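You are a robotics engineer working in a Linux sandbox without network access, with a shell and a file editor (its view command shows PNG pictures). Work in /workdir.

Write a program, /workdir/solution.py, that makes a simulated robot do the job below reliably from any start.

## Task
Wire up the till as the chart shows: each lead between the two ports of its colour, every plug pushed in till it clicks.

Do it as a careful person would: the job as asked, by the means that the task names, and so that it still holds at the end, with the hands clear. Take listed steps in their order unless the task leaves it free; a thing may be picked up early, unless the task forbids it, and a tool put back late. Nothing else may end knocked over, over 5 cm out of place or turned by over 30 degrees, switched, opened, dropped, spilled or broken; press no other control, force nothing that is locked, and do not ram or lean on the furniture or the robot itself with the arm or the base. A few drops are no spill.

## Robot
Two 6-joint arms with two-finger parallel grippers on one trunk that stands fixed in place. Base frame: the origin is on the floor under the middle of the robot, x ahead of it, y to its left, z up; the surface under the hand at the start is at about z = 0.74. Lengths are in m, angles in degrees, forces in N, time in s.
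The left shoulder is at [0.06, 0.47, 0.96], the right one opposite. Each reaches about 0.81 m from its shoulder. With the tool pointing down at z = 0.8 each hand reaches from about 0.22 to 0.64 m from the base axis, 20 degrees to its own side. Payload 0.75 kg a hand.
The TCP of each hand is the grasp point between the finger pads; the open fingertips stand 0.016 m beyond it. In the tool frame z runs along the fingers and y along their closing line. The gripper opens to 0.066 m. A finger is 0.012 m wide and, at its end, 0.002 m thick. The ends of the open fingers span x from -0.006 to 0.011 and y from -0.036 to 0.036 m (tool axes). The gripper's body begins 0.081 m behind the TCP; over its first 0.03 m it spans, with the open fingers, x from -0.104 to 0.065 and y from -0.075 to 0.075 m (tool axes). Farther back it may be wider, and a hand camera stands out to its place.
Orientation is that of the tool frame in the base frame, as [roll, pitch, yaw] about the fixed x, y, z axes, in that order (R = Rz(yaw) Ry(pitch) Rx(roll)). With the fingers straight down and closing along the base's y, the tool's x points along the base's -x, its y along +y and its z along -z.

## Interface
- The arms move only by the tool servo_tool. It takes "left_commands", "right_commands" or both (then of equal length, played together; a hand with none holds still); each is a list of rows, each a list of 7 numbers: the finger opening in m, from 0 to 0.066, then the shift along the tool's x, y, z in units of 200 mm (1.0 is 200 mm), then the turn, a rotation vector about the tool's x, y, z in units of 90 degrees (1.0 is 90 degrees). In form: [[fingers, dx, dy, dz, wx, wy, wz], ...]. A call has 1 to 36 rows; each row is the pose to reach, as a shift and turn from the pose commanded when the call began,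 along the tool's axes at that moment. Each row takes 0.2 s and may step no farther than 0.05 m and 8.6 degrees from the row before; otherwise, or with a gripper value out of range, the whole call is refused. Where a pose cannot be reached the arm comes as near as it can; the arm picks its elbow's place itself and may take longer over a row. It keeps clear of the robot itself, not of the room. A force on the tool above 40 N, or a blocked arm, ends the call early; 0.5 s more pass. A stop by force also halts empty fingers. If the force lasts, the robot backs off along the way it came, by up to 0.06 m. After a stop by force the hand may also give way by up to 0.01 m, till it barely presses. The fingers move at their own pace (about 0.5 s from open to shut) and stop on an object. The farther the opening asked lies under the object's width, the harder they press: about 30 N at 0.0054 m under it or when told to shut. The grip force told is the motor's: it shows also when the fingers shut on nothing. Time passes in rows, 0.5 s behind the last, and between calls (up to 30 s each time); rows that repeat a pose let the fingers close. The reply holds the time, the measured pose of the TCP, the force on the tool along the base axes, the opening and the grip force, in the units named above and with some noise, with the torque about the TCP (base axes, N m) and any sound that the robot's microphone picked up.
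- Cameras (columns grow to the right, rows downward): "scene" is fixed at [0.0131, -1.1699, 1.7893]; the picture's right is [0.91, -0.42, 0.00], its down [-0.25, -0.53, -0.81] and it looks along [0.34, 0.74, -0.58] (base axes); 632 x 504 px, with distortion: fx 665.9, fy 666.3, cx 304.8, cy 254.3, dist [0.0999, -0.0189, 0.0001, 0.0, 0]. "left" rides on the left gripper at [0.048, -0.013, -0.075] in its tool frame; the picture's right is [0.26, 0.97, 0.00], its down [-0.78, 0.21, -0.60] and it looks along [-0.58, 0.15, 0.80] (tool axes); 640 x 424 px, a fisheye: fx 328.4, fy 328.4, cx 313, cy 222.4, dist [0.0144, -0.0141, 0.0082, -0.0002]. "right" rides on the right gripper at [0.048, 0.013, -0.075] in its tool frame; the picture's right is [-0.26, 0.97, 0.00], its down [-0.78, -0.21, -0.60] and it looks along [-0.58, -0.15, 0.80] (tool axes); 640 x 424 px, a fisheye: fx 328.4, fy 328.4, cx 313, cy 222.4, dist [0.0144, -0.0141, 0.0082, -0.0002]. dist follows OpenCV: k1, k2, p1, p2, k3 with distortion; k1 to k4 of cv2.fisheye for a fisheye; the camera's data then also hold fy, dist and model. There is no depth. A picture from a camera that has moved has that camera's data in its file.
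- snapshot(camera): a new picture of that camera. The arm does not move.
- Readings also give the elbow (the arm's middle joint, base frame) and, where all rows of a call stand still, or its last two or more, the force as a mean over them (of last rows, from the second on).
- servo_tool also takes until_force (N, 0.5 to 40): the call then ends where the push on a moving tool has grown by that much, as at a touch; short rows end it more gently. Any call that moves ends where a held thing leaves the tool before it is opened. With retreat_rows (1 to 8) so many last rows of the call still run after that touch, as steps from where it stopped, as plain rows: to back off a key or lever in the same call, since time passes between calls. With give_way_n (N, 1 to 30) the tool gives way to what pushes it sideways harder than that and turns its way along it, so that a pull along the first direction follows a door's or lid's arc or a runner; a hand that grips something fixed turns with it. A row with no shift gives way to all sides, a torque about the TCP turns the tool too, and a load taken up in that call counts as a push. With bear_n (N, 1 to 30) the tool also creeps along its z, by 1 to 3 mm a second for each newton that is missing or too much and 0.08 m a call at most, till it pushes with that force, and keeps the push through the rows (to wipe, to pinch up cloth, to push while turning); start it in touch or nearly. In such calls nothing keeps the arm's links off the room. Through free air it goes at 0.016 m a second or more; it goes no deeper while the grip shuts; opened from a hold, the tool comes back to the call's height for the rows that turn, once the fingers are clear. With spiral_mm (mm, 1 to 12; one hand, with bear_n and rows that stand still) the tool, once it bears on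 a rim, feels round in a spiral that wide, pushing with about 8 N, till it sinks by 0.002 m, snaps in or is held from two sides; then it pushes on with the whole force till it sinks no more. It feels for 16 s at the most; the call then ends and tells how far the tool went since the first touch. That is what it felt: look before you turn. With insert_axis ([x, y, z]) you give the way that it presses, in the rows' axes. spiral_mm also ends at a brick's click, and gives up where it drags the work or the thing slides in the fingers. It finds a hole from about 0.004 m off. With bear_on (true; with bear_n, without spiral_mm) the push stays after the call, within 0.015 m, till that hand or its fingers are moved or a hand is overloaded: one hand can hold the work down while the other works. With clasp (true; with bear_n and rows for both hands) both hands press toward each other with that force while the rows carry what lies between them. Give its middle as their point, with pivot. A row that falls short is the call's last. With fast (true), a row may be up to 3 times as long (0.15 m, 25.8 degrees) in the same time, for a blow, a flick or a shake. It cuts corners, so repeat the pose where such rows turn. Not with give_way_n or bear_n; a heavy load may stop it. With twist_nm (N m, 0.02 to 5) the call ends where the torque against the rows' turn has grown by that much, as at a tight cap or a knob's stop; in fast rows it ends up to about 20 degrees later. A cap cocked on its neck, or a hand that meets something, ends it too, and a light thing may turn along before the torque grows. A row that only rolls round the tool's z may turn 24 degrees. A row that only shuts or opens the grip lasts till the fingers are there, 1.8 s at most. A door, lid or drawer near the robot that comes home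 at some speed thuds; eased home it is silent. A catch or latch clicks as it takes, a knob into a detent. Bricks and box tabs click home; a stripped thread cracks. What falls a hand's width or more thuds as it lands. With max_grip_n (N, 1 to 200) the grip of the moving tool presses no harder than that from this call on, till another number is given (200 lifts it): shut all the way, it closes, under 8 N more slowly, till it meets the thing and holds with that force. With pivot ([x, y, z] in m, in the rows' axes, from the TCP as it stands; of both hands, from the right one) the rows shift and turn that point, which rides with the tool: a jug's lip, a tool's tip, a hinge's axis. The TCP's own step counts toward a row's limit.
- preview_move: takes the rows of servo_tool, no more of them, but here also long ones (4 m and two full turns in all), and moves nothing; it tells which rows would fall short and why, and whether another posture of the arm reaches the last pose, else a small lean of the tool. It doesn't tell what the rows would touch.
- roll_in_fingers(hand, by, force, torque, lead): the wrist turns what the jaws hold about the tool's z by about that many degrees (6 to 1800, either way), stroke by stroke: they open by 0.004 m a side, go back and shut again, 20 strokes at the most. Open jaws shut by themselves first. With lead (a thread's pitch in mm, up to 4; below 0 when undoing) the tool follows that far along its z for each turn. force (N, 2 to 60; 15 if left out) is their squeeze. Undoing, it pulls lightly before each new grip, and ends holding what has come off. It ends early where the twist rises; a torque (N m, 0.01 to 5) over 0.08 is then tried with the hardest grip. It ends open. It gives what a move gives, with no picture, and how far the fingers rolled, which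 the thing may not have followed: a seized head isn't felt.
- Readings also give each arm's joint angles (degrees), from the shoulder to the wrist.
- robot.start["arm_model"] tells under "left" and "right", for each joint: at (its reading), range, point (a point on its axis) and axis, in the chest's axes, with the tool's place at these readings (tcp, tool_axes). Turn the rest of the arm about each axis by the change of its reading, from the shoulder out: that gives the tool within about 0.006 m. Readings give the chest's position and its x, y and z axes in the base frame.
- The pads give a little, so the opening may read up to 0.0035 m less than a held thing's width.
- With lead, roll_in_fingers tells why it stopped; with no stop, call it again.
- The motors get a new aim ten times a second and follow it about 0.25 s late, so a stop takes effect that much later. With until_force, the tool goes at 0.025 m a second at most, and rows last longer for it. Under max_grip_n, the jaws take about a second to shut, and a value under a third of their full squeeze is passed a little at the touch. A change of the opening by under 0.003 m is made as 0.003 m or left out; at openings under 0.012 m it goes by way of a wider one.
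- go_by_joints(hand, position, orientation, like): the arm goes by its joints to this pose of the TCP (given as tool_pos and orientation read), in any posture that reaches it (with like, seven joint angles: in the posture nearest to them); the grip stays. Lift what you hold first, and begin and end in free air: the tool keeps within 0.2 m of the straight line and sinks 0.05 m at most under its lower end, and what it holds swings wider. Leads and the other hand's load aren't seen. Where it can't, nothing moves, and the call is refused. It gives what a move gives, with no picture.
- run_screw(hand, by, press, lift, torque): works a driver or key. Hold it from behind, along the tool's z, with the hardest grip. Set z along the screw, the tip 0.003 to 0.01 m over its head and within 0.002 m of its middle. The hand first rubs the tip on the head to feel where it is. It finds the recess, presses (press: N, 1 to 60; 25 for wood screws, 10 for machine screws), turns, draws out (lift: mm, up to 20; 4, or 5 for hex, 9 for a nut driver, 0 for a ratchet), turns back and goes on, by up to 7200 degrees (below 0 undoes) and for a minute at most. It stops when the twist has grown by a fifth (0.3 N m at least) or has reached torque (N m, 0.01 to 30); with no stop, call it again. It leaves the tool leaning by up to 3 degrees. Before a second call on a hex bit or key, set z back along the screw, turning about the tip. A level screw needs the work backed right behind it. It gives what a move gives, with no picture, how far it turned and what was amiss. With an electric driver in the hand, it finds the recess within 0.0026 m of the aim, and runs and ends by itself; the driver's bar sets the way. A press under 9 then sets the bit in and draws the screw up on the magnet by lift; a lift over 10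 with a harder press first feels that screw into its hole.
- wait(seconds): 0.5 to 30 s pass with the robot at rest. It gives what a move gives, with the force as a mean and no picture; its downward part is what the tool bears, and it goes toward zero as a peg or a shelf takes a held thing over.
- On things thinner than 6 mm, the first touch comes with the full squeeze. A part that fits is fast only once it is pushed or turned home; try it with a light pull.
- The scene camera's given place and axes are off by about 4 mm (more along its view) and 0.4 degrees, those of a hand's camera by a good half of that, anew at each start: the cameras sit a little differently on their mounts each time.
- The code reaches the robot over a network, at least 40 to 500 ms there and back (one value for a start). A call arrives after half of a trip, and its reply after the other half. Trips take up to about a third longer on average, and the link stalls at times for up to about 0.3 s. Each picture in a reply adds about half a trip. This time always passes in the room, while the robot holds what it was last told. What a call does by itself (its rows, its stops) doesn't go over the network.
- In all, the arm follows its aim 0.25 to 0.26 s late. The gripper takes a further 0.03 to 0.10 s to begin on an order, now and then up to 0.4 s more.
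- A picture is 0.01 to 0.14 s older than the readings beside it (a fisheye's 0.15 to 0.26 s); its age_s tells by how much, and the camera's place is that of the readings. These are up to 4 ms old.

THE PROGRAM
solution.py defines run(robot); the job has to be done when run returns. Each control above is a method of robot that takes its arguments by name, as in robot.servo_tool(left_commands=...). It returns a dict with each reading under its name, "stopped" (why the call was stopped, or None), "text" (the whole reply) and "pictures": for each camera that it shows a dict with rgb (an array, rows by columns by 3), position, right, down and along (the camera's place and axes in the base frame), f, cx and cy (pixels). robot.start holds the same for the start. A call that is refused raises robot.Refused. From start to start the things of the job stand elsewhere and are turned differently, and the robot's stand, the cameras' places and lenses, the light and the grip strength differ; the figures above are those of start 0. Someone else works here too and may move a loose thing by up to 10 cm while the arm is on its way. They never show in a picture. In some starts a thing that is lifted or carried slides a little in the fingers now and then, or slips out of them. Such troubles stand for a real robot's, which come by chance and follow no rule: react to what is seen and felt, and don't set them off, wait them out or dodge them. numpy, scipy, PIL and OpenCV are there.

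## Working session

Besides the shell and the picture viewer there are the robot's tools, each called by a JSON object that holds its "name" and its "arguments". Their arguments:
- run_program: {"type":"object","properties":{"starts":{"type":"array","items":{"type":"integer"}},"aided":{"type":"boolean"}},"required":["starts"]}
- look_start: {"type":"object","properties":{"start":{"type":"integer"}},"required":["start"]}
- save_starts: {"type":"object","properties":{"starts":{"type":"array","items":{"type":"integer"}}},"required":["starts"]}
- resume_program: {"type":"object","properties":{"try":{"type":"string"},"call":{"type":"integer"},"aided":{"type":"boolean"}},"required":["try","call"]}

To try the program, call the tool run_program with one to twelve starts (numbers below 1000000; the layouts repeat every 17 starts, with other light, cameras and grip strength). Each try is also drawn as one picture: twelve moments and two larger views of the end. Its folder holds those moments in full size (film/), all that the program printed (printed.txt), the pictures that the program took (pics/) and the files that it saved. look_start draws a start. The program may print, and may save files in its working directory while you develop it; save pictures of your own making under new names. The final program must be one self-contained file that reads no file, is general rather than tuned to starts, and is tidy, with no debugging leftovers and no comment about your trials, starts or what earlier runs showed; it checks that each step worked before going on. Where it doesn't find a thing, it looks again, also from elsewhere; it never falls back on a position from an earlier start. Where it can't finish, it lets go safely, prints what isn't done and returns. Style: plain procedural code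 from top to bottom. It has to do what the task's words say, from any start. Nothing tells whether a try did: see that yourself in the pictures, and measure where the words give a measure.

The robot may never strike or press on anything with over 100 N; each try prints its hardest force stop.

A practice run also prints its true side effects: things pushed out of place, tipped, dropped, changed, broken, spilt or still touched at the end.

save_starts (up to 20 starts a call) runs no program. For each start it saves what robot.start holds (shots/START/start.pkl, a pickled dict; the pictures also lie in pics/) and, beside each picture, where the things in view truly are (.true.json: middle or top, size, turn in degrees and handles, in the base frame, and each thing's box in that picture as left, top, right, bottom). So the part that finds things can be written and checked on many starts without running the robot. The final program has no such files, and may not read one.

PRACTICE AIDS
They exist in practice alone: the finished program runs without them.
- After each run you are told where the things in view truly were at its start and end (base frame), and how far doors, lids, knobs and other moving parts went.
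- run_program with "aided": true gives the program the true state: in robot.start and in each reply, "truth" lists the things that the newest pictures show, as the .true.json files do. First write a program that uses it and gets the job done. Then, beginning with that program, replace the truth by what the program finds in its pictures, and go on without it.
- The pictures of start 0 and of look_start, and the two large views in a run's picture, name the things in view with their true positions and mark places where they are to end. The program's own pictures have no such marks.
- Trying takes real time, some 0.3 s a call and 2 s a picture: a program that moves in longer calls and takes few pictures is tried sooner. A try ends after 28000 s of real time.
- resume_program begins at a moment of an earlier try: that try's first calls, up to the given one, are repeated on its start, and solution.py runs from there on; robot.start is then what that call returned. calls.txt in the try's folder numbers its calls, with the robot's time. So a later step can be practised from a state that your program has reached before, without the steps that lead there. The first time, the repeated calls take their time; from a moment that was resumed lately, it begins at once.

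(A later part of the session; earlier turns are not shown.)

```bash
cd /workdir && cat src/e_plan.py
```

```text
# ---------------------------------------------------------------- choosing grips and places

def tool_at_port(port, held, depth, off=(0.0, 0.0)):
    """The tool's pose with the held plug's tip this deep in the port; below zero it is before the face."""
    colour = port["colour"]
    return port_pose(port) @ frame((depth - BODY[colour][0] - TIP[colour], *off)) @ inverse(held)


def port_room(hand, port, held):
    """The joints' room in degrees while the held plug goes into the port; below zero it cannot be done."""
    home = tool_at_port(port, held, TIP[port["colour"]])
    if clearance(apply(home, hand_points(0.03)), obstacles()) < 0.003:
        return -1.0
    before, inside, beyond = (joint_room(readings_for(hand, tool_at_port(port, held, depth))) for depth in (-0.05, 0.015, 0.025))
    return min(before, inside, max(beyond, 0.1))


def held_as_planned(tilt, along=-0.004):
    """A plug's pose in the tool's frame, when the fingers have it at this tilt and this spot."""
    return inverse(frame([along, 0, 0] - tool_turn(0, tilt * RAD) @ PAD, tool_turn(0, tilt * RAD)))


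def grip_opening(plug, grip):
    width = 2 * BOOT[1] if grip["along"] <= BY_BOOT else 2 * BODY[plug["colour"]][2 if plug["on_side"] else 1]
    return width + grip["spare"]


def grasp_pose(plug, grip):
    """The tool's pose with the fingers on either side of the plug and their tips at the table."""
    yaw = heading(plug["pose"]) + np.pi * grip["reverse"]
    turn = tool_turn(yaw, grip["tilt"] * RAD, grip["lean"] * RAD)
    pose = frame(apply(plug["pose"], np.array([grip["along"], 0, 0])) - turn @ PAD, turn)
    under = plug["pose"][2, 3] - BODY[plug["colour"]][1 if plug["on_side"] else 2]
    floor = np.clip(under, TABLE_Z - 0.003, TABLE_Z + 0.001)
    up = rot_z(yaw) @ rot_x(grip["lean"] * RAD)[:, 2]
    return shifted(pose, up / up[2] * (floor - apply(pose, finger_points(grip_opening(plug, grip), 4))[:, 2].min()))


def cord_trouble(colour, pose, opening, spare):
    """How much cord the fingertips meet on their way to this pose and as they shut. The lead's own counts less where it lies flat."""
    cells = np.nonzero(CORDS)
    rises, local = RISES[cells][:, 2], apply(inverse(pose), GRID[cells] + RISES[cells])
    off = box_distance(np.c_[local[:, 0] - PAD[0], abs(local[:, 1]) - opening / 2 + spare / 4 - 0.002], (0.009, spare / 4 + 0.001), 0)
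    met = np.clip(1 - off / (0.0003 + 0.15 * rises), 0, 1)
    own = (CORDS[cells] == COLOURS.index(colour) + 1) & (rises == 0)
    return min(5, 0.55 * met[own].sum()) + min(9, met[~own].sum())


def grip_trouble(plug, grip):
    """What speaks against a grip where the plug lies: little room for the joints, or things under the fingers."""
    pose, opening = grasp_pose(plug, grip), grip_opening(plug, grip)
    room = min(joint_room(readings_for(grip["hand"], backed(pose, back))) for back in (0, 0.07))
    if room < 0:
        return np.inf
    points = np.vstack([hand_points(opening) - [0, 0, back] for back in (0, 0.015, 0.035, 0.07)])
    fixed = hand_room(grip["hand"], pose, points, obstacles())
    if fixed < 0.003 or apply(pose, GRIPPER)[:, 2].min() < TABLE_Z + 0.008:
        return np.inf
    others = [plug_box(p["colour"], p["pose"]) for plugs in LOOSE.values() for p in plugs if gap(p["pose"], plug["pose"]) > 0.008]
    others += [(seated(port) @ frame((-0.04, 0, -0.003)), (0.015, 0.004, 0.005)) for port in PORTS if port["wired"]]
    loose = clearance(apply(pose, points), others) if others else 1.0
    return (0.12 * max(0, 8 - room) + 150 * max(0, 0.01 - fixed) + 1200 * max(0, 0.003 - loose)
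            + cord_trouble(plug["colour"], pose, opening, grip["spare"]) + sum(2.5 * likeness(plug, grip, *miss) for miss in MISSES))


def likeness(plug, grip, missed_pose, missed_grip):
    """How much a grip resembles one that has failed."""
    if gap(plug["pose"], missed_pose) > 0.02:
        return 0.0
    return np.mean([grip[key] == missed_grip[key] for key in ("hand", "tilt", "lean", "reverse", "along")]) ** 3


def port_cost(plug, port):
    """A lead stays uncrossed if its left plug goes to its left port. One that is caught may not reach its ports otherwise;
    there the plug that has moved least tells which end is which."""
    colour, ports = plug["colour"], empty_ports(plug["colour"])
    pair = [plug["pose"]] + [p["pose"] for p in LOOSE[colour] if gap(p["pose"], plug["pose"]) > 0.008][:1]
    if len(ports) < 2:
        return 0.0
    if len(ENDS.get(colour, ())) < 2:
        return 1.0 * (len(pair) == 2 and lies_left(*pair) != (port is ports[0]))
    _, which, side = min((gap(pose, end), which, side) for which, pose in enumerate(pair) for side, end in enumerate(ENDS[colour]))
    return 6.0 * ((which == side) != (port is ports[0]))


def ports_for(load):
    """The empty ports that a held plug may go to; the one it is meant for comes first."""
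    if load["port"] and SNAGS[load["colour"]]:
        return [load["port"]]
    return sorted(empty_ports(load["colour"]), key=lambda port: port is not load["port"])


def tilts_to_take(hand, colour):
    """The tilts at which this hand can take a plug from the other one and on to a port."""
    return [tilt for tilt in (15, 20, 25, 30) if any(port_room(hand, port, held_as_planned(tilt)) > 3 for port in empty_ports(colour))]


def choose_grip(plug, hands=HANDS):
    """The best grip for a plug: one that takes it to a port, best without a regrip, or to the other hand if it is on edge,
    or else one to lay it somewhere better."""
    leans, alongs, grips = (0, 10, -10, 20, -20, 30, -30), (-0.004, -0.009, 0.003, 0.009, BY_BOOT), []
    if "only cord" in plug:
        leans, alongs = leans[:3], alongs[-1:]
    for hand in hands:
        passes = plug["on_side"] and tilts_to_take(other_hand(hand), plug["colour"])
        for tilt, lean, spare in itertools.product((35, 30, 25, 20) if passes else (), (0, -10, 10, -20 * SIDE[hand]), (0.014, 0.008)):
            grips.append({"hand": hand, "tilt": tilt, "lean": lean, "reverse": False, "along": BY_CORD, "spare": spare,
                          "port": None, "cost": 0.05 * (35 - tilt) + 0.07 * abs(lean) + 0.5 * (spare < 0.01)})
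        ways = [(port_cost(plug, port) + 0.12 * max(0, 8 - room) + 0.02 * abs(tilt - 25), tilt, port)
                for tilt, port in itertools.product(range(15, 46, 5), empty_ports(plug["colour"]))
                for room in [port_room(hand, port, held_as_planned(tilt))] if room > 0 and not plug["on_side"]]
        for tilt in (25, 20, 30, 15, 35, 10, 40, 45, 0, -10, -20):
            way_cost, port = min(((cost + (other != tilt) * (1.5 + 0.02 * abs(tilt - other)), port) for cost, other, port in ways),
                                 key=lambda way: way[0], default=(0, None))
            for lean, reverse, along, spare in itertools.product(leans, (False, True), alongs, (0.014, 0.008)):
                direct = port is not None and abs(lean) <= 20 and not reverse and abs(along + 0.003) < 0.007
                cost = way_cost if direct else 4 + 0.02 * abs(tilt - (0 if plug["on_side"] else 15))
                cost += 0.07 * abs(lean) + 1.5 * reverse + 70 * abs(along + 0.004) + 0.5 * ((spare < 0.01) != (abs(lean) > 15))
                grips.append({"hand": hand, "tilt": tilt, "lean": lean, "reverse": reverse, "along": along, "spare": spare,
                              "port": port if direct else None, "cost": cost})
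    best = None
    for grip in sorted(grips, key=lambda grip: grip["cost"]):
        if best and grip["cost"] >= best["cost"]:
            break
        grip["cost"] += grip_trouble(plug, grip)
        if grip["cost"] < (best["cost"] if best else np.inf):
            best = grip
    return best


def cord_cells(colour):
    """The cells of the table before the devices on which this colour lies."""
    far = min(face[0, 3] for face in FACES.values()) - 0.04
    return (CORDS == COLOURS.index(colour) + 1) & (GRID[..., 0] > TABLE["edge"]) & (GRID[..., 0] < far)


def cord_stretches(colour, end):
    """Straight stretches of a colour's cord, each as the plug whose boot it might be, pointing toward the lead's end."""
    cells, stretches = GRID[cord_cells(colour) & (RISES[..., 2] == 0)], []
    for cell in cells[::4]:
        around = cells[np.linalg.norm(cells - cell, axis=1) < 0.015, :2]
        spreads, axes = np.linalg.eigh(np.cov(around.T, bias=True))
        way = axes[:, 1] * np.sign(axes[:, 1] @ (end - cell)[:2])
        pose = lying_plug(colour, *around.mean(axis=0), np.arctan2(way[1], way[0]), False) @ frame((-BY_BOOT, 0, -0.001))
        if spreads[0] < 0.0025 ** 2 and spreads[1] > 0.006 ** 2 and all(gap(pose, other["pose"]) > 0.01 for other in stretches):
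            stretches.append({"colour": colour, "on_side": False, "pose": pose, "only cord": True})
    return stretches


def cord_end(colour):
    """Where a cord meets its loose plug. A hidden plug is sought over the table's edge, or else where much of its colour shows."""
    if LOOSE[colour]:
        return apply(LOOSE[colour][0]["pose"], np.array([-BODY[colour][0] - BOOT[0], 0, 0]))
    cells = cord_cells(colour)
    crowd = cells * ndimage.uniform_filter(np.float32(cells), 9)
    return GRID.reshape(-1, 3)[(crowd + (crowd > 0.1) * (GRID[..., 0] < TABLE["edge"] + 0.012)).argmax()]


def along_cord(colour, end, stretches):
    """How far these stretches lie from the end of a lead, along its cord; a gap in the cord counts for more than its length."""
    spots = [apply(stretch["pose"], np.array([BY_BOOT, 0, 0])) for stretch in stretches]
    points = np.vstack([end, *spots, GRID[cord_cells(colour)]])[:, :2]
    steps = cdist(points, points)
    return dijkstra(steps * (1 + (steps / 0.02) ** 2), indices=0)[1:1 + len(spots)]


def choose_stretch(colour, hands):
    """A stretch of cord as near as may be to the loose end of a lead, the grip for it, and how far it lies from that end."""
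    end = cord_end(colour)
    stretches, best = cord_stretches(colour, end), (np.inf,)
    for along, stretch in sorted(zip(along_cord(colour, end, stretches), stretches), key=lambda pair: pair[0]):
        cost = 9 * np.tanh(abs(along - 0.04) / 0.25)
        grip = choose_grip(stretch, hands) if cost + 5 < best[0] else None
        if grip and cost + grip["cost"] < best[0]:
            best = (cost + grip["cost"], stretch, grip, along)
    if best[0] == np.inf:
        LOOSE[colour].clear()
        raise RuntimeError(f"the {colour} lead cannot be taken")
    return best[1:]


def has_room(hand, pose, points, boxes):
    return joint_room(readings_for(hand, pose)) > 2 and hand_room(hand, pose, points, boxes) > 0.008


def choose_pull(hand, stretch, pose, along):
    """The tool's way with a stretch of cord, gripped at this pose and so far along from the lead's end, to where its plug
    trails into the open. For a plug that hangs over the table's edge, the way is long and high."""
    colour, end, held = stretch["colour"], cord_end(stretch["colour"]), apply(pose, PAD)
    unseen = 0.0 if LOOSE[colour] else 0.17
    hanging = unseen * (end[0] < TABLE["edge"] + 0.012)
    up = np.array([0, 0, 0.055 + 0.6 * hanging])
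    boxes, points, best = obstacles(), hand_points(0.02), (np.inf, [pose])
    trail, slack = min(along, np.linalg.norm(held - end) + 0.03), min(along + unseen - 0.12, spare_cord(colour, stretch["pose"]))
    for shift in np.array([*itertools.product(np.arange(-0.2, 0.21, 0.02), np.arange(-0.2, 0.21, 0.02), [0])]):
        drawn = max(0, np.linalg.norm(held + shift - end) - trail)
        plug = end + drawn * unit(held + shift - end)
        cost = max(0, 0.08 + hanging - drawn) + max(0, TABLE["edge"] + 0.1 + hanging - plug[0]) + 0.05 * np.linalg.norm(shift)
        cost += max(0, 0.09 - hanging - clearance(plug[None], device_boxes()))
        cost += 3 * max(0, slack - spare_cord(colour, shifted(stretch["pose"], shift + up)))
        way = [shifted(pose, step) for step in (shift / 2 + up / 2 + [0, 0, 0.027], shift + up, shift)]
        if cost < best[0] and all(has_room(hand, stop, points, boxes) for stop in way):
            best = (cost, way)
    return best[1]


def tool_at_rest(colour, held, spot, roll):
    """The tool's pose with the held plug at a spot (x, y, heading), rolled, and it or the gripper just on the table."""
    pose = frame([spot[0], spot[1], TABLE_Z], rot_z(spot[2]) @ rot_x(roll)) @ inverse(held)
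    lowest = min(apply(pose, finger_points(0.02))[:, 2].min(), apply(pose, GRIPPER)[:, 2].min() - 0.008,
                 apply(pose @ held, plug_points(colour)[0])[:, 2].min())
    return shifted(pose, (0, 0, TABLE_Z + 0.0005 - lowest))


def choose_rest(hand):
    """Where to lay the held plug so that a hand can take it on toward a port: the tool's pose there.
    A plug on edge is tipped over, by turns to one side and to the other. A lead that is loose at both ends
    is moved little, as it could slide off the table."""
    load = ARM[hand]["load"]
    colour, on_side, held = load["colour"], load["on_side"], load["pose"]
    adrift, earlier = len(empty_ports(colour)) == 2, [rest for laid, rest in RESTS if laid == colour]
    ports = [load["port"]] if load["port"] else empty_ports(colour)
    takers = [(h, grip) for p in ports for h in HANDS for grip in map(held_as_planned, (15, 25, 35)) if port_room(h, p, grip) > 3]
    if on_side and (not adrift or len(earlier) > 3):
        takers = [(h, held_as_planned(25, BY_CORD)) for h in HANDS if tilts_to_take(other_hand(h), colour)] or takers
    others = [p for plugs in LOOSE.values() for p in plugs]
    boxes, points, here = obstacles(others), hand_points(0.035), true_tool(hand) @ held
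    own = (CORDS == COLOURS.index(colour) + 1) & (not adrift)
    space = ndimage.distance_transform_edt((CORDS == 0) | own) * CELL
    edge, yaws, spots = TABLE["edge"], np.r_[-135, -90, -60:61:20, 90, 135, 180] * RAD, []
    for x, y, yaw in itertools.product(np.arange(max(0.27, edge + 0.06), 0.48, 0.02), np.arange(-0.4, 0.36, 0.02), yaws):
        plug = lying_plug(colour, x, y, yaw, False)
        axis = apply(plug, np.array([[a, 0, 0] for a in (-0.04, -0.02, 0, 0.02)]))
        cost = 100 * max(0, 0.035 - space[cells_of(axis)].min()) + 4 * gap(plug, here) + 15 * max(0, edge + 0.13 - x)
        cost += 0.5 * np.arccos(np.clip(plug[:3, 0] @ here[:3, 0], -1, 1)) + 80 * max(0, 0.04 - spare_cord(colour, plug))
        cost += 4 * (abs(yaw) > 65 * RAD) + 1.5 * sum(gap(plug, rest) < 0.035 for rest in earlier)
        cost += adrift * (8 * gap(plug, here) + 30 * max(0, edge - x + LOOP * np.cos(yaw)))
        spots.append((cost, (x, y, yaw), plug, axis))
    over = 48 * RAD * (-1) ** len(earlier)
    rolls, best = [(over, 0), (-over, 1), (0, 3)] if on_side else [(0, 0)], (np.inf, None)
    for cost, spot, plug, axis in sorted(spots, key=lambda s: s[0]):
        if cost >= best[0]:
            break
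        cost += 80 * max(0, 0.045 - clearance(axis, boxes)) + 60 * max(0, 0.07 - clearance(axis, device_boxes()))
        if cost >= best[0]:
            continue
        rooms = [min(min(joint_room(readings_for(h, pose)), 700 * clearance(apply(pose, GRIPPER), boxes))
                     for swerve in (-0.6, 0.6) for pose in [plug @ frame(turn=rot_z(swerve)) @ inverse(grip)]) for h, grip in takers]
        cost += 0.3 * np.clip(12 - max(rooms, default=0), 0, 20)
        for roll, more in rolls:
            pose = tool_at_rest(colour, held, spot, roll + on_side * np.sign(here[2, 1]) * np.pi / 2)
            visits = [pose, backed(pose, 0.03), backed(pose, 0.07), shifted(pose, (0, 0, 0.025)), shifted(pose, (0, 0, 0.05))]
            if cost + more < best[0] and all(has_room(hand, visit, points, boxes) for visit in visits):
                best = (cost + more, pose)
    if best[1] is None:
        raise RuntimeError(f"there is no place to lay the {colour} plug")
    RESTS.append((colour, best[1] @ held))
    return best[1]


def choose_regrip(hand):
    """The tool's pose to set the held plug down near by, and a grip on it there that takes it to a port. None if there is none."""
    load = ARM[hand]["load"]
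    colour, here = load["colour"], true_tool(hand) @ load["pose"]
    if load["tangled"] or load["pose"][0, 0] > -0.5:
        return None
    ways = [(0.04 * abs(tilt - 25) + 0.12 * max(0, 8 - room) + (port is not load["port"]), tilt, port)
            for tilt, port in itertools.product(range(15, 46, 5), ports_for(load))
            for room in [port_room(hand, port, held_as_planned(tilt))] if room > 0]
    steps, choices = np.arange(-0.09, 0.091, 0.015), []
    for x, y, swerve in itertools.product(steps, steps, (0, -0.35, 0.35, -0.8, 0.8, -1.3, 1.3)):
        pose = lying_plug(colour, *here[:2, 3] + [x, y], heading(here) + swerve, False)
        under = CORDS[cells_of(apply(pose, np.array([*itertools.product(np.linspace(-0.016, 0.026, 8), (-0.007, 0, 0.007), [0])])))]
        cost = 15 * np.hypot(x, y) + abs(swerve) + min(4, 20 * np.mean(under > 0)) + 80 * max(0, -spare_cord(colour, pose))
        cost += 100 * max(0, TABLE["edge"] + 0.05 - pose[0, 3])
        choices += [(cost + way[0], pose, *way[1:]) for way in sorted(ways, key=lambda way: way[0])[:3]]
    boxes, points, best = obstacles([p for plugs in LOOSE.values() for p in plugs]), hand_points(0.024), (8.0, None)
    for cost, pose, tilt, port in sorted(choices, key=lambda choice: choice[0]):
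        if cost >= best[0]:
            break
        grip = {"hand": hand, "tilt": tilt, "lean": 0, "reverse": False, "along": -0.004, "spare": 0.004, "port": port}
        cost += grip_trouble({"colour": colour, "on_side": False, "pose": pose}, grip)
        rest = tool_at_rest(colour, load["pose"], (*pose[:2, 3], heading(pose)), 0)
        if cost < best[0] and all(has_room(hand, shifted(rest, (0, 0, up)), points, boxes) for up in (0, 0.025, 0.05)):
            best = (cost, (rest, grip))
    return best[1]


def choose_meeting(giver):
    """Where the hands meet, each leaning out to its own side, to pass on a plug that is held on edge:
    the plug's pose there, in the giver's tool frame, and in the taker's."""
    load, taker = ARM[giver]["load"], other_hand(giver)
    given = load["pose"] @ frame(turn=rot_x(np.pi * (load["pose"][1, 2] * SIDE[giver] > 0)))
    taken = shifted(held_as_planned(min(tilts_to_take(taker, load["colour"])), -0.002), (0, 0, -0.003))
    boxes, points, here, best = obstacles(), hand_points(0.03), true_tool(giver) @ given, (np.inf, None)
    for x, y, z, yaw, pitch, roll in itertools.product((0.29, 0.33, 0.37), (-0.14, -0.07, 0, 0.07, 0.14), (0.83, 0.87),
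                                                       (-30, 0, 30), (20, 40), (30, 45, 60)):
        plug = frame((x, y, z), rot_z(yaw * RAD) @ rot_y(pitch * RAD) @ rot_x(SIDE[giver] * roll * RAD))
        visits = [(hand, backed(plug @ inverse(held), back)) for hand, held in ((giver, given), (taker, taken)) for back in (0, 0.07)]
        room = min(joint_room(readings_for(hand, pose)) for hand, pose in visits)
        cost = 0.2 * max(0, 15 - room) + 4 * gap(plug, here) + 80 * max(0, 0.03 - spare_cord(load["colour"], plug))
        if room > 2 and cost < best[0] and all(hand_room(hand, pose, points, boxes) > 0.015 for hand, pose in visits):
            best = (cost, plug)
    if best[1] is None:
        raise RuntimeError(f"the hands have no room to pass on the {load['colour']} plug")
    return best[1], given, taken


def choose_hold(hand):
    """The tool's pose with its fingertips on the printer's lid, or else on its front corner, clear of the other hand.
    None if there is no room."""
    boxes, points, side, best = obstacles(), hand_points(0.004), SIDE[hand], (0.015, None)
    spots = ((0.1, 0.02, True), (0.075, 0.03, True), (0.06, 0.042, True), (0.016, 0.062, False))
    for (x, y, on_lid), yaw, tilt, roll in itertools.product(spots, range(0, 91, 10), (10, 25, 40, 50, 60), range(-90, 91, 30)):
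        place = apply(FACES["printer"], np.array([x, y * side, DEVICES["printer"]["boxes"][on_lid][3] - PORT_Z]))
        pose = backed(frame(place, tool_turn(-side * yaw * RAD, tilt * RAD) @ rot_z(roll * RAD)), 0.016)
        room = 0.01 + 0.003 * min(joint_room(readings_for(hand, shifted(pose, (0, 0, up)))) for up in (0.04, -0.03))
        if room > best[0]:
            room = min(room, clearance(apply(pose, GRIPPER), boxes), arm_room(hand, apply(pose, points)), 0.05 if on_lid else 0.018)
            best = max(best, (room, pose), key=lambda hold: hold[0])
    return best[1]
```

```bash
cd /workdir && sed -n 1,290p src/f_act.py
```

```text
# ---------------------------------------------------------------- looking for things

def view_from(robot, hand, place):
    take_turn(robot, hand)
    travel(robot, hand, post(hand, *place))
    return look(robot, hand)


def survey(robot):
    """Looks over the table with both hands' cameras, learns the arms' errors and finds the devices and the plugs."""
    views = []
    for places in (POSTS[:6], POSTS[6:]):
        views += [view_from(robot, hand, place) for hand in HANDS[::-1] for place in places]
        marks = calibrate(views)
        if place_devices(marks, views):
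            find_edge(views)
            for view in views:
                take_in(view)
            find_snags(views)
            return
    raise RuntimeError("the eight ports were not all found")


def search(robot, colour):
    """Looks from one post after another, near the colour's cord first, till one of its loose plugs shows."""
    cord = GRID[CORDS == COLOURS.index(colour) + 1]
    middle = np.median(cord, axis=0) if len(cord) else np.zeros(3)
    for hand, place in sorted(itertools.product(HANDS, POSTS), key=lambda p: gap(post(p[0], *p[1]), frame(middle))):
        take_in(view_from(robot, hand, place))
        if LOOSE[colour]:
            return


def forget(plug):
    LOOSE[plug["colour"]] = [p for p in LOOSE[plug["colour"]] if gap(p["pose"], plug["pose"]) > 0.013]


def posts_before(pose):
    """The nearer hand, and the posts from which it can look at this spot on a device's face."""
    hand = min(HANDS, key=lambda hand: gap(pose, frame(ARM[hand]["shoulder"])))
    x, y = pose[:2, 3] * [1, SIDE[hand]]
    near = [(max(x - back, 0.3), y + aside, 0.88, 0, 35) for back in (0.12, 0.17) for aside in (0, 0.06, -0.06)]
    return hand, [place for place in near if joint_room(readings_for(hand, post(hand, *place))) > 0] + POSTS


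def find_again(robot, port):
    """Looks at a device from before it, and then from the posts, till its port shows."""
    hand, places = posts_before(port_pose(port))
    for place in places:
        take_in(view_from(robot, hand, place))
        if not port["lost"]:
            return
    port["lost"] = False
    raise RuntimeError(f"the {port['colour']} port of the {port['device']} was not found again")


def inspect(robot):
    """Looks at every port with the fingers wide open, so that a plug that has come out again is noticed."""
    HEARD.clear()
    for port in PORTS:
        hand, places = posts_before(port_pose(port))
        ARM[hand]["opening"] = 0.066
        take_in(view_from(robot, hand, places[0]))


def sight(robot, hand, plug, swerve):
    """The plug as a new picture shows it, if it has not moved far or turned by more than so many degrees."""
    view, colour = look(robot, hand), plug["colour"]
    near = [p for p in take_in(view) if p["colour"] == colour and gap(p["pose"], plug["pose"]) < 0.02]
    seen = [p for p in near if p["pose"][:3, 0] @ plug["pose"][:3, 0] >= np.cos(swerve * RAD)]
    if seen:
        return min(seen, key=lambda p: gap(p["pose"], plug["pose"]))
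    pose, rim = fit(view, colour, plug_rim, plug["pose"], (0.003, 0.003, 0.003, 3, 3, 3), (10, 7, 4, 3, 2, 1.5))
    filled = plug_look(view, colour, pose)[0]
    if filled > 0.55 and rim + 0.04 * filled > 0.067:
        return dict(plug, pose=pose)
    if not near:
        forget(plug)
    raise RuntimeError(f"the {colour} plug is not where it was")


def sight_in_air(view, colour, guess):
    """The pose of a plug that is held by its cord near this pose."""
    fits = []
    for turn in itertools.product((0, -25, 25), (0, -15, 15, -30, 30), (0, -15, 15, -30, 30)):
        swung = guess @ twist_frame(np.r_[CORD_END, np.array(turn) * RAD]) @ frame(-CORD_END)
        pose, rim = fit(view, colour, plug_rim, swung, (0.003, 0.004, 0.004, 8, 8, 8), (12, 8, 5, 3, 2, 1.5))
        fits.append((rim + 0.03 * plug_look(view, colour, pose)[0] - 0.4 * gap(pose, guess), pose))
    merit, pose = max(fits, key=lambda f: f[0])
    if merit < 0.065:
        raise RuntimeError(f"the {colour} plug does not show in the air")
    return pose


def squared(held, on_side):
    """A plug's pose in the tool's frame as shut fingers leave it: in the middle, with its sides along the pads."""
    pitch = np.arctan2(held[2, 0], -held[0, 0])
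    return frame(held[:3, 3] * [1, 0, 1], tool_turn(0, pitch).T @ rot_x(on_side * np.pi / 2 + (held[0, 0] > 0) * np.pi))


def without(view, colour, doubtful):
    """The view less these points of a colour's outline."""
    return dict(view, edges={colour: [part[~doubtful] for part in view["edges"][colour]]})


def off_finger(view, colour, side):
    """How many pixels each point of a colour's outline lies off that finger's edge, toward the other finger."""
    hand = view["hand"]
    ends = apply(inverse(view["camera"]) @ true_tool(hand, view["joints"]), (FINGER_EDGE + [0, ARM[hand]["width"] / 2, 0]) * [1, side, 1])
    return view["edges"][colour][0] @ unit(np.cross(*ends)) * -side * view["lens"]["f"]


def check_load(view):
    """Measures how the held plug sits in the fingers. False if the picture does not show that clearly."""
    arm = ARM[view["hand"]]
    load, tool, fits = arm["load"], true_tool(view["hand"], view["joints"]), []
    colour, near = load["colour"], np.sign(arm["mount"][1, 3])
    if arm["width"] < 0.014:
        view = without(view, colour, off_finger(view, colour, near) < MARGIN)
    spread = np.array([0.003, 0.002, 0.003, 0.5, 5, 0.5])[[0, 2, 1, 3, 5, 4] if load["on_side"] else range(6)]
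    for pitch, x, z in itertools.product((0, -12, 12, -25, 25, -40, 40), (0, -0.004, 0.004), (0, 0.004, -0.004)):
        slid = frame(PAD + [x, 0, z], rot_y(pitch * RAD)) @ frame(-PAD) @ squared(load["pose"], load["on_side"])
        pose, rim = fit(view, colour, plug_rim, tool @ slid, spread)
        body, boot, _ = plug_look(view, colour, pose)
        fits.append((rim + 0.03 * body + 0.02 * boot, pose))
        if fits[0][0] > 0.095:
            break
    merit, pose = max(fits, key=lambda f: f[0])
    held = inverse(tool) @ pose
    clear = merit > np.interp(held[2, 0], (0.45, 0.65), (0.075, 0.062))  # a steep grip shows the plug from behind, with less rim
    if clear:
        load["pose"] = held
    return clear


def check_port(view, port):
    """Measures where the port is, by the part of its rim that neither the fingers nor the held plug cut off.
    False if the picture does not show it near its place."""
    colour, fits = port["colour"], []
    camera = inverse(true_tool(view["hand"], view["joints"]) @ ARM[view["hand"]]["load"]["pose"]) @ view["camera"]
    hidden = plug_rim(colour, camera[:3, 3], view["edges"][colour][0] @ camera[:3, :3].T)[0] < 0.0012
    view = without(view, colour, hidden | (np.minimum(off_finger(view, colour, 1), off_finger(view, colour, -1)) < MARGIN))
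    for x, y in itertools.product(sorted(range(-3, 5), key=abs), sorted(range(-4, 5), key=abs)):
        guess = port_pose(port) @ frame((0.006 * x, 0.004 * y, 0))
        pose, rim = fit(view, colour, plate_rim, guess, (0.005, 0.005, 0.001, 0.3, 0.3, 1))
        fits.append((pose, rim - 0.5 * max(0, gap(pose, port_pose(port)) - 0.008)))
        if fits[0][1] > 0.06:
            break
    pose, rim = max(fits, key=lambda f: f[1])
    if rim > 0.035:
        sight_line = (pose - view["camera"])[:3, 3]
        note_port(port, shifted(pose, 0.5 * sight_line * (PORT_Z - pose[2, 3]) / min(sight_line[2], -0.04)))
    return rim > 0.035


def near_cords(mask):
    """The middle lines of what is as thick in a picture as a cord at the fingertips."""
    thick = ndimage.distance_transform_edt(mask)
    return (thick > 5.5) & (thick > ndimage.maximum_filter(thick, 3) - 0.6) & (ndimage.maximum_filter(thick, 25) < 11)


def caught_cord(low, high):
    """Whether another lead's cord has come up with the fingers: it shows beside them before and after lifting, as thick as ever."""
    hand = high["hand"]
    tips = to_pixels(high["lens"], apply(inverse(high["camera"]) @ true_tool(hand, high["joints"]), PAD))
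    near = cv2.circle(np.zeros(high["wood"].shape, np.uint8), np.int32(tips).tolist(), 75, 1, -1) > 0
    return any(np.sum(near & near_cords(mask) & ndimage.binary_dilation(near_cords(low["mask"][colour]), iterations=12)) > 3
               for colour, mask in high["mask"].items() if colour != ARM[hand]["load"]["colour"])


def by_body(hand):
    """Whether the fingers' opening fits the held plug's body lying flat, and whether it fits it on edge."""
    arm = ARM[hand]
    return [abs(arm["width"] + 0.001 - 2 * half) < 0.0018 for half in BODY[arm["load"]["colour"]][1:]]


# ---------------------------------------------------------------- handling a plug

def judge_load(view):
    """Notes how the plug sits in the fingers, and whether they hold it firmly and alone. False if it does not show there."""
    load = ARM[view["hand"]]["load"]
    flat, edgewise = by_body(view["hand"])
    if flat or edgewise:
        load["on_side"], load["pose"] = not flat, squared(load["pose"], not flat)
    shows = check_load(view)
    load["firm"] = shows and (flat or edgewise) and not load["tangled"]
    return shows


def slide_out(robot, hand, plug):
    """Draws a gripped plug back from under a cord that runs through the air. Gives the tool's pose on the table there."""
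    pose, points, boxes = true_tool(hand), hand_points(ARM[hand]["width"]), obstacles()
    ahead, aside, _ = apply(inverse(frame(plug["pose"][:3, 3], rot_z(heading(plug["pose"])))), GRID[(CORDS > 0) & (RISES[..., 2] > 0)]).T
    over = ahead[(abs(ahead - 0.006) < 0.026) & (abs(aside) < 0.012)]
    if len(over) < 3 or "only cord" in plug:
        return pose
    goal = shifted(pose, (over.min() - 0.038) * rot_z(heading(plug["pose"]))[:, 0])
    if joint_room(readings_for(hand, goal)) < 0 or hand_room(hand, goal, points, boxes) < 0.003:
        return pose
    go_straight(robot, hand, shifted(pose, (0, 0, 0.004)), shifted(goal, (0, 0, 0.004)), step=0.008)
    return goal


def lift(robot, plug, grip, run_in=0.012):
    """Shuts the fingers on a plug or a cord and lifts it.
    What has the wrong width, does not show as the plug or may have another lead pinched in with it is left on the table."""
    hand, pose = grip["hand"], grasp_pose(plug, grip)
    arm, by_cord = ARM[hand], grip["along"] == BY_CORD or "only cord" in plug
    widths = CORD_WIDTHS if by_cord else (0.003 if grip["along"] == BY_BOOT else 0.007, 2 * BODY[plug["colour"]][1] + 0.005)
    go_straight(robot, hand, backed(pose, run_in), backed(pose, 0.004), step=0.006)
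    set_down(robot, hand, pose)
    set_fingers(robot, hand, 0.0)
    if widths[0] < arm["width"] < widths[1]:
        held = inverse(true_tool(hand)) @ plug["pose"]
        arm["load"] = {"colour": plug["colour"], "on_side": plug["on_side"], "port": grip["port"], "firm": False,
                       "pose": shifted(held, (0, -held[1, 3], 0)) if grip["along"] == BY_CORD else squared(held, plug["on_side"])}
        pose, low = slide_out(robot, hand, plug), look(robot, hand)
        points, boxes = hand_points(arm["width"]), obstacles()
        rises = [shifted(backed(pose, back), (0, 0, 0.055 + back * pose[2, 2])) for back in (0, 0.03, 0.06)]
        go_straight(robot, hand, max(rises, key=lambda rise: min(0.005, *(hand_room(hand, stop, points, boxes)
                                                                           for stop in between(pose, rise, 0.015, 1)))))
        high = look(robot, hand)
        if arm["width"] < CORD_WIDTHS[0]:
            arm["load"] = None
            raise RuntimeError(f"the {plug['colour']} lead slipped out of the fingers")
        arm["load"]["tangled"] = caught_cord(low, high)
        if (by_cord or judge_load(high)) and not arm["load"]["tangled"] or grip["along"] > BY_BOOT and any(by_body(hand)):
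            return
        go_straight(robot, hand, shifted(pose, (0, 0, 0.004)), step=0.012)
    let_go(robot, hand, max(arm["width"] + 0.008, grip_opening(plug, grip)))
    raise RuntimeError(f"the fingers did not shut on the {plug['colour']} lead alone")


def hand_over(robot, giver):
    """Passes a plug that is on edge, and held by its cord, to the other hand, which takes it by its wide sides. Gives that hand."""
    taker, load = other_hand(giver), ARM[giver]["load"]
    colour, (plug, given, taken) = load["colour"], choose_meeting(giver)
    ARM[taker]["opening"], opening = PEEK, 2 * BODY[colour][1] + 0.014
    travel(robot, giver, plug @ inverse(given))
    plug = true_tool(giver) @ given
    travel(robot, taker, backed(plug @ inverse(taken), 0.07))
    try:
        for back in (0.025, 0.003):
            plug = sight_in_air(look(robot, taker), colour, plug)
            ARM[taker]["opening"] = opening
            go_straight(robot, taker, backed(plug @ inverse(taken), back), step=0.008)
        nudge(robot, taker, plug @ inverse(taken))
        set_fingers(robot, taker, 0.0)
        ARM[taker]["load"] = dict(load, on_side=False, pose=squared(inverse(true_tool(taker)) @ plug, False))
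        if not by_body(taker)[0]:
            raise RuntimeError(f"the {taker} fingers did not shut on the {colour} plug's wide sides")
    except RuntimeError:
        let_go(robot, taker, opening)
        raise
    let_go(robot, giver, 0.016)
    take_turn(robot, taker)
    judge_load(look(robot, taker))
    return taker


def pick(robot, plug, grip):
    """Takes the plug off the table. Gives the hand that then has it; that arm's load tells how it is held."""
    hand, colour = grip["hand"], plug["colour"]
    arm = ARM[hand]
    MISSES.append((plug["pose"], grip))
    take_turn(robot, hand)
    arm["opening"] = PEEK
    travel(robot, hand, backed(grasp_pose(plug, grip), 0.07))
    plug = sight(robot, hand, plug, 180)
    planned = MISSES.pop()[1]
    grip = choose_grip(plug, [hand])
    MISSES.append((plug["pose"], grip or planned))
    if grip is None or grip["cost"] > planned["cost"] + 5:
        raise RuntimeError(f"the {hand} hand cannot take the {colour} plug well")
    arm["opening"] = grip_opening(plug, grip)
    if abs(frame_twist(inverse(true_tool(hand)) @ backed(grasp_pose(plug, grip), 0.07)) / np.repeat([0.015, 0.2], 3)).max() > 1:
        travel(robot, hand, backed(grasp_pose(plug, grip), 0.07))
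    go_straight(robot, hand, backed(grasp_pose(plug, grip), 0.022))
    if grip["along"] != BY_CORD:
        plug = sight(robot, hand, plug, 20)
    lift(robot, plug, grip)
    forget(plug)
    if grip["along"] == BY_CORD:
        hand = hand_over(robot, hand)
    MISSES.pop()
    return hand


def let_go(robot, hand, opening):
    """Opens the fingers, draws them back and looks at what they have left."""
```

```bash
cd /workdir && sed -n 291,520p src/f_act.py; cat src/g_main.py
```

```text
    ease_off(robot, hand)
    ARM[hand]["load"] = None
    set_fingers(robot, hand, opening)
    draw_back(robot, hand, 0.065)
    view = look(robot, hand)
    take_in(view)
    return view


def lower_load(robot, hand, rest):
    go_straight(robot, hand, shifted(rest, (0, 0, 0.005)), step=0.012)
    set_down(robot, hand, shifted(rest, (0, 0, 0.001)))


def lay_down(robot, hand):
    """Lays the held plug on the table, where it is easy to take to its port."""
    arm = ARM[hand]
    take_turn(robot, hand)
    rest = choose_rest(hand)
    travel(robot, hand, shifted(rest, (0, 0, 0.045)))
    try:
        lower_load(robot, hand, rest)
    finally:
        let_go(robot, hand, max(arm["width"], 2 * BODY[arm["load"]["colour"]][1]) + 0.012)


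def regrip(robot, rest, grip):
    """Sets the held plug on the table and shifts the fingers on it. They open so little that it cannot spring away."""
    hand = grip["hand"]
    arm = ARM[hand]
    travel(robot, hand, shifted(rest, (0, 0, 0.045)))
    lower_load(robot, hand, rest)
    ease_off(robot, hand)
    colour, pose = arm["load"]["colour"], true_tool(hand) @ arm["load"]["pose"]
    plug = {"colour": colour, "on_side": False, "pose": lying_plug(colour, *pose[:2, 3], heading(pose), False)}
    arm["load"] = None
    set_fingers(robot, hand, grip_opening(plug, grip))
    lift(robot, plug, grip, run_in=0.005)


def fetch(robot, colour):
    """Takes a lead by its cord near the loose end, and draws a plug that is hidden or hard to take into the open."""
    hands = HANDS
    for _ in range(2):
        stretch, grip, along = choose_stretch(colour, hands)
        hands = hand, = [grip["hand"]]
        take_turn(robot, hand)
        ARM[hand]["opening"] = PEEK
        travel(robot, hand, backed(grasp_pose(stretch, grip), 0.07))
        take_in(look(robot, hand))
    MISSES.append((stretch["pose"], grip))
    seen = [other for other in cord_stretches(colour, apply(stretch["pose"], np.array([0.1, 0, 0])))
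            if gap(other["pose"], stretch["pose"]) < 0.012]
    if not seen:
        raise RuntimeError(f"the {colour} cord is not where it was")
    stretch = min(seen, key=lambda other: gap(other["pose"], stretch["pose"]))
    *way, goal = choose_pull(hand, stretch, grasp_pose(stretch, grip), along)
    ARM[hand]["opening"] = grip_opening(stretch, grip)
    lift(robot, stretch, grip)
    LOOSE[colour].clear()
    try:
        go_straight(robot, hand, *way, shifted(goal, (0, 0, 0.008)), step=0.012)
    finally:
        let_go(robot, hand, 0.03)


def bite(hand):
    """How far (m) the fingertips reach below the middle of the held plug."""
    return -apply(inverse(ARM[hand]["load"]["pose"]), finger_points(0, 4))[:, 2].min()


def ports_in_reach(hand):
    """The ports that the held plug can go into, held as it is."""
    load = ARM[hand]["load"]
    if not load["firm"] or load["on_side"] or bite(hand) < -0.002 or load["pose"][0, 0] > -0.55 or load["pose"][2, 0] < 0.05:
        return []
    return [port for port in ports_for(load) if port_room(hand, port, load["pose"]) > -1]


def held_tip(hand):
    """Where the held plug's tip is in the tool's frame."""
    load = ARM[hand]["load"]
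    return apply(load["pose"], np.array([BODY[load["colour"]][0] + TIP[load["colour"]], 0, 0]))


def tip_in_port(hand, port):
    return apply(inverse(port_pose(port)) @ true_tool(hand), held_tip(hand))


def line_up(robot, hand, port, off):
    """Brings the plug up before the port, measuring both anew on the way. False if it has to be taken anew."""
    load = ARM[hand]["load"]
    tight = spare_cord(load["colour"], seated(port) @ frame((-0.07, 0, 0))) < 0
    depths = (-0.043, -0.032, -0.024) if tight else (-0.062, -0.042, -0.026)
    travel(robot, hand, tool_at_port(port, load["pose"], depths[0], off + [0, 0.008]))
    for depth, above in zip(depths[1:], (0.004, 0.002)):
        go_straight(robot, hand, tool_at_port(port, load["pose"], depth, off + [0, above]), step=0.008)
        view = look(robot, hand)
        load["firm"] = check_load(view)
        if not any(other is port for other in ports_in_reach(hand)):
            return False
        if not check_port(view, port):
            port["lost"] = True
            raise RuntimeError(f"the {port['colour']} port of the {port['device']} is not where it was")
    return True


def creep(robot, hand, port, shift):
    """Moves the aim by a shift along the port's axes.
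    The shoulder and the elbow have much play, so they only ever turn the way that leads into the port."""
    arm, axes = ARM[hand], port_pose(port)[:3, :3]
    step, inward = (readings_for(hand, shifted(true_tool(hand), axes @ s)) - arm["joints"] for s in (shift, [0.001, 0, 0]))
    way = np.r_[np.sign(step[0]) if abs(step[0]) > 0.05 * RAD else arm["way"][0], np.sign(inward[1:3]), arm["way"][3:]]
    step[1:3] *= step[1:3] * way[1:3] > 0
    step += 0.6 * (way != arm["way"]) * way * (LAG[1] - LAG[0])
    arm["way"] = way
    step_aim(robot, hand, step)


def touch(robot, hand, port, off):
    """Creeps along the port's axis by sight till the tip meets something."""
    arm = ARM[hand]
    free = [arm["force"]]
    while len(free) < 15 and (tip := tip_in_port(hand, port))[0] < -0.004:
        creep(robot, hand, port, [np.clip(-0.4 * tip[0], 0.002, 0.005), *0.6 * (off - tip[1:])])
        free.append(arm["force"])
    for _ in range(14):
        tip = tip_in_port(hand, port)
        if (np.median(free[-4:], axis=0) - arm["force"]) @ port_pose(port)[:3, 0] > 1.2 or tip[0] > 0.005:
            return
        creep(robot, hand, port, [0.001, *0.4 * (off - tip[1:])])


def clicked():
    """Whether a plug has been heard to snap home, and not to pop out again."""
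    sounds = " ".join(HEARD)
    return sounds.rfind("snap") > sounds.rfind("pop")


def press(robot, hand, port, wiggle, rises, spare=0.0, way=0.022):
    """Works the plug in with a wiggle, which takes much less force than a plain push, and for this way (m) at the most.
    Round by round the push grows by these rises (N), or else by what is spare while the plug makes little headway.
    True if the plug has entered but is not home yet."""
    arm, inward = ARM[hand], port_pose(port)[:3, 0]
    first = depth = tip_in_port(hand, port)[0]
    moved = sag = 0.0
    for count, rise in enumerate(rises):
        extra = min(1.2, spare) if moved < 0.0005 and not rise else 0.0
        spare -= extra
        sag, sagged = max(0, -0.0015 - tip_in_port(hand, port)[2]), sag
        shift = inward * moved + [0, 0, 2.3 * sag - 2 * sagged]
        step = readings_for(hand, shifted(true_tool(hand), shift)) - arm["joints"]
        step += (rise + extra) * inward @ jacobian(hand, held_tip(hand)) / STIFFNESS
        aim = pose_for(hand, joints_for(hand, arm["aim"]) + step)
        send(robot, hand, [aim @ frame(turn=rot_z(angle)) for angle in wiggle] + [aim] * 2)
        moved = max(0, tip_in_port(hand, port)[0] - depth)
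        depth += moved
        entered = depth > 0.005 or depth - first > 0.003
        if clicked() or depth - first > way or count >= 4 and not entered:
            break
    return entered and not clicked()


def press_home(robot, hand, port):
    """Presses till the click. The printer is light, so for a hard push the other hand holds it down, if there is room for that."""
    helper, light = other_hand(hand), port["device"] == "printer"
    hold = choose_hold(helper) if light else None
    if hold is None:
        spare = DEVICES[port["device"]]["push"] - 5
        if press(robot, hand, port, WIGGLE, (3, 2) + (0,) * 22, spare, TIP[port["colour"]] + 0.007) and light:
            press(robot, hand, port, WIDE_WIGGLE, (0,) * 10, way=0.018)
    elif press(robot, hand, port, WIGGLE, (3, 2, 0, 0, 0), way=TIP[port["colour"]]):
        ARM[helper]["opening"] = 0.004
        travel(robot, helper, shifted(hold, (0, 0, 0.04)))
        try:
            go_straight(robot, helper, shifted(hold, (0, 0, -0.004)), step=0.008)
            step_aim(robot, helper, np.array([0, 0, -14]) @ jacobian(helper, PAD) / STIFFNESS)
            press(robot, hand, port, FINE_WIGGLE, (4, 4, 2, 2, 0, 2, 0, 0), way=0.012)
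            ease_off(robot, hand)
        finally:
            ease_off(robot, helper)
            go_straight(robot, helper, shifted(hold, (0, 0, 0.04)))
            take_turn(robot, hand)


def pull_out(robot, hand, port):
    here, outward = true_tool(hand), -port_pose(port)[:3, 0]
    angles = np.tile(WIGGLE, 2 if tip_in_port(hand, port)[0] > 0.005 else 0)
    wiggles = [shifted(here, outward * 0.0003 * k) @ frame(turn=rot_z(angle)) for k, angle in enumerate(angles)]
    go_straight(robot, hand, *wiggles, shifted(here, outward * 0.04), step=0.005)


def plug_in(robot, hand, port):
    """Puts the held plug into the port, or backs away with it if that fails."""
    off = np.array(AIM_OFFSETS[port["tries"] % len(AIM_OFFSETS)])
    if not line_up(robot, hand, port, off):
        return
    port["tries"] += 1
    HEARD.clear()
    touch(robot, hand, port, off)
    try:
        press_home(robot, hand, port)
    except RuntimeError as trouble:
        print(f"The push was cut short: {trouble}.")
    ease_off(robot, hand)
    if clicked():
        port["wired"] = True
        let_go(robot, hand, ARM[hand]["width"] + 0.011)
    else:
        pull_out(robot, hand, port)


def deliver(robot, hand):
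    """Takes the held plug to a port, with a better grip first if it needs one."""
    for count in range(5):
        if not ARM[hand]["load"]:
            return
        ports = ports_in_reach(hand)
        if (not ports or count == 0 and bite(hand) < 0.0015) and by_body(hand)[0] and (way := choose_regrip(hand)):
            regrip(robot, *way)
        elif ports:
            plug_in(robot, hand, ports[0])
        else:
            return


# ---------------------------------------------------------------- the job

def urgency(plug):
    """A plug that lies close to a device, to the deck or to the table's edge is best taken before other leads get in the way."""
    place, near = plug["pose"][:3, 3], max(DECK[0] + 0.076, TABLE["edge"] + 0.035)
    return np.clip(150 * (0.09 - clearance(place[None], device_boxes())), 0, 6) + np.clip(300 * (near - place[0]), 0, 14)


def next_plug(robot, rounds):
    """The plug to take next, and the grip for it: easy ones first, and a lead that is begun before the others."""
    open_colours = [colour for colour in COLOURS if empty_ports(colour)]
    ranks = {colour: 2.5 * len(empty_ports(colour)) + 0.5 * ORDER.index(colour) + 2 * max(0, rounds[colour] - 4)
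             for colour in open_colours}
    first = min(ranks, key=ranks.get)
    if not LOOSE[first]:
        rounds[first] += 1
        search(robot, first)
    plugs = [plug for colour in open_colours for plug in LOOSE[colour] if sum(gap(plug["pose"], pose) < 0.02 for pose, _ in MISSES) < 4]
    choices = [(ranks[plug["colour"]] + grip["cost"] - urgency(plug), plug, grip) for plug in plugs
               for grip in [choose_grip(plug)] if grip and grip["cost"] < 9 + rounds[plug["colour"]]]
    if not LOOSE[first] or not choices:
        rounds[first] += 1
        fetch(robot, first)
        raise RuntimeError(f"the {first} lead had to be moved first")
    return min(choices, key=lambda choice: choice[0])[1:]


def empty_hands(robot):
    """After a mishap: a plug that is still held is laid down, and both hands come up clear of things."""
    for hand, arm in ARM.items():
        if arm["load"] and arm["width"] < CORD_WIDTHS[0]:
            arm["load"] = None
        if true_tool(hand)[2, 3] < 0.8:
            ease_off(robot, hand)
            if not arm["load"] and arm["opening"] == 0:
                set_fingers(robot, hand, arm["width"] + 0.012)
            if arm["load"]:
                go_straight(robot, hand, shifted(true_tool(hand), -0.03 * (true_tool(hand) @ arm["load"]["pose"])[:3, 0]))
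            draw_back(robot, hand, 0.045)
        if arm["load"]:
            lay_down(robot, hand)
        arm["opening"] = max(arm["opening"], 0.03)


def wire_up(robot):
    rounds = dict.fromkeys(COLOURS, 0)
    for _ in range(40):
        try:
            empty_hands(robot)
            if all(port["wired"] for port in PORTS) or "pop" in " ".join(HEARD):
                inspect(robot)
            if all(port["wired"] for port in PORTS) or any(port["tries"] > 10 for port in PORTS):
                return
            for port in PORTS:
                if port["lost"]:
                    find_again(robot, port)
            plug, grip = next_plug(robot, rounds)
            rounds[plug["colour"]] += 1
            deliver(robot, pick(robot, plug, grip))
        except (RuntimeError, robot.Refused) as trouble:
            print(f"Trying again: {trouble}.")


def job(robot):
    for hand in HANDS:
        set_up_arm(robot.start, hand)
    try:
        survey(robot)
        wire_up(robot)
    except (RuntimeError, robot.Refused) as trouble:
        print(f"Giving up: {trouble}.")
    try:
        empty_hands(robot)
        for hand in HANDS:
            take_turn(robot, hand)
    except (RuntimeError, robot.Refused) as trouble:
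        print(f"The hands could not be cleared: {trouble}.")
    for port in PORTS:
        if not port["wired"]:
            print(f"Not done: the {port['colour']} port of the {port['device']} has no plug.")
```

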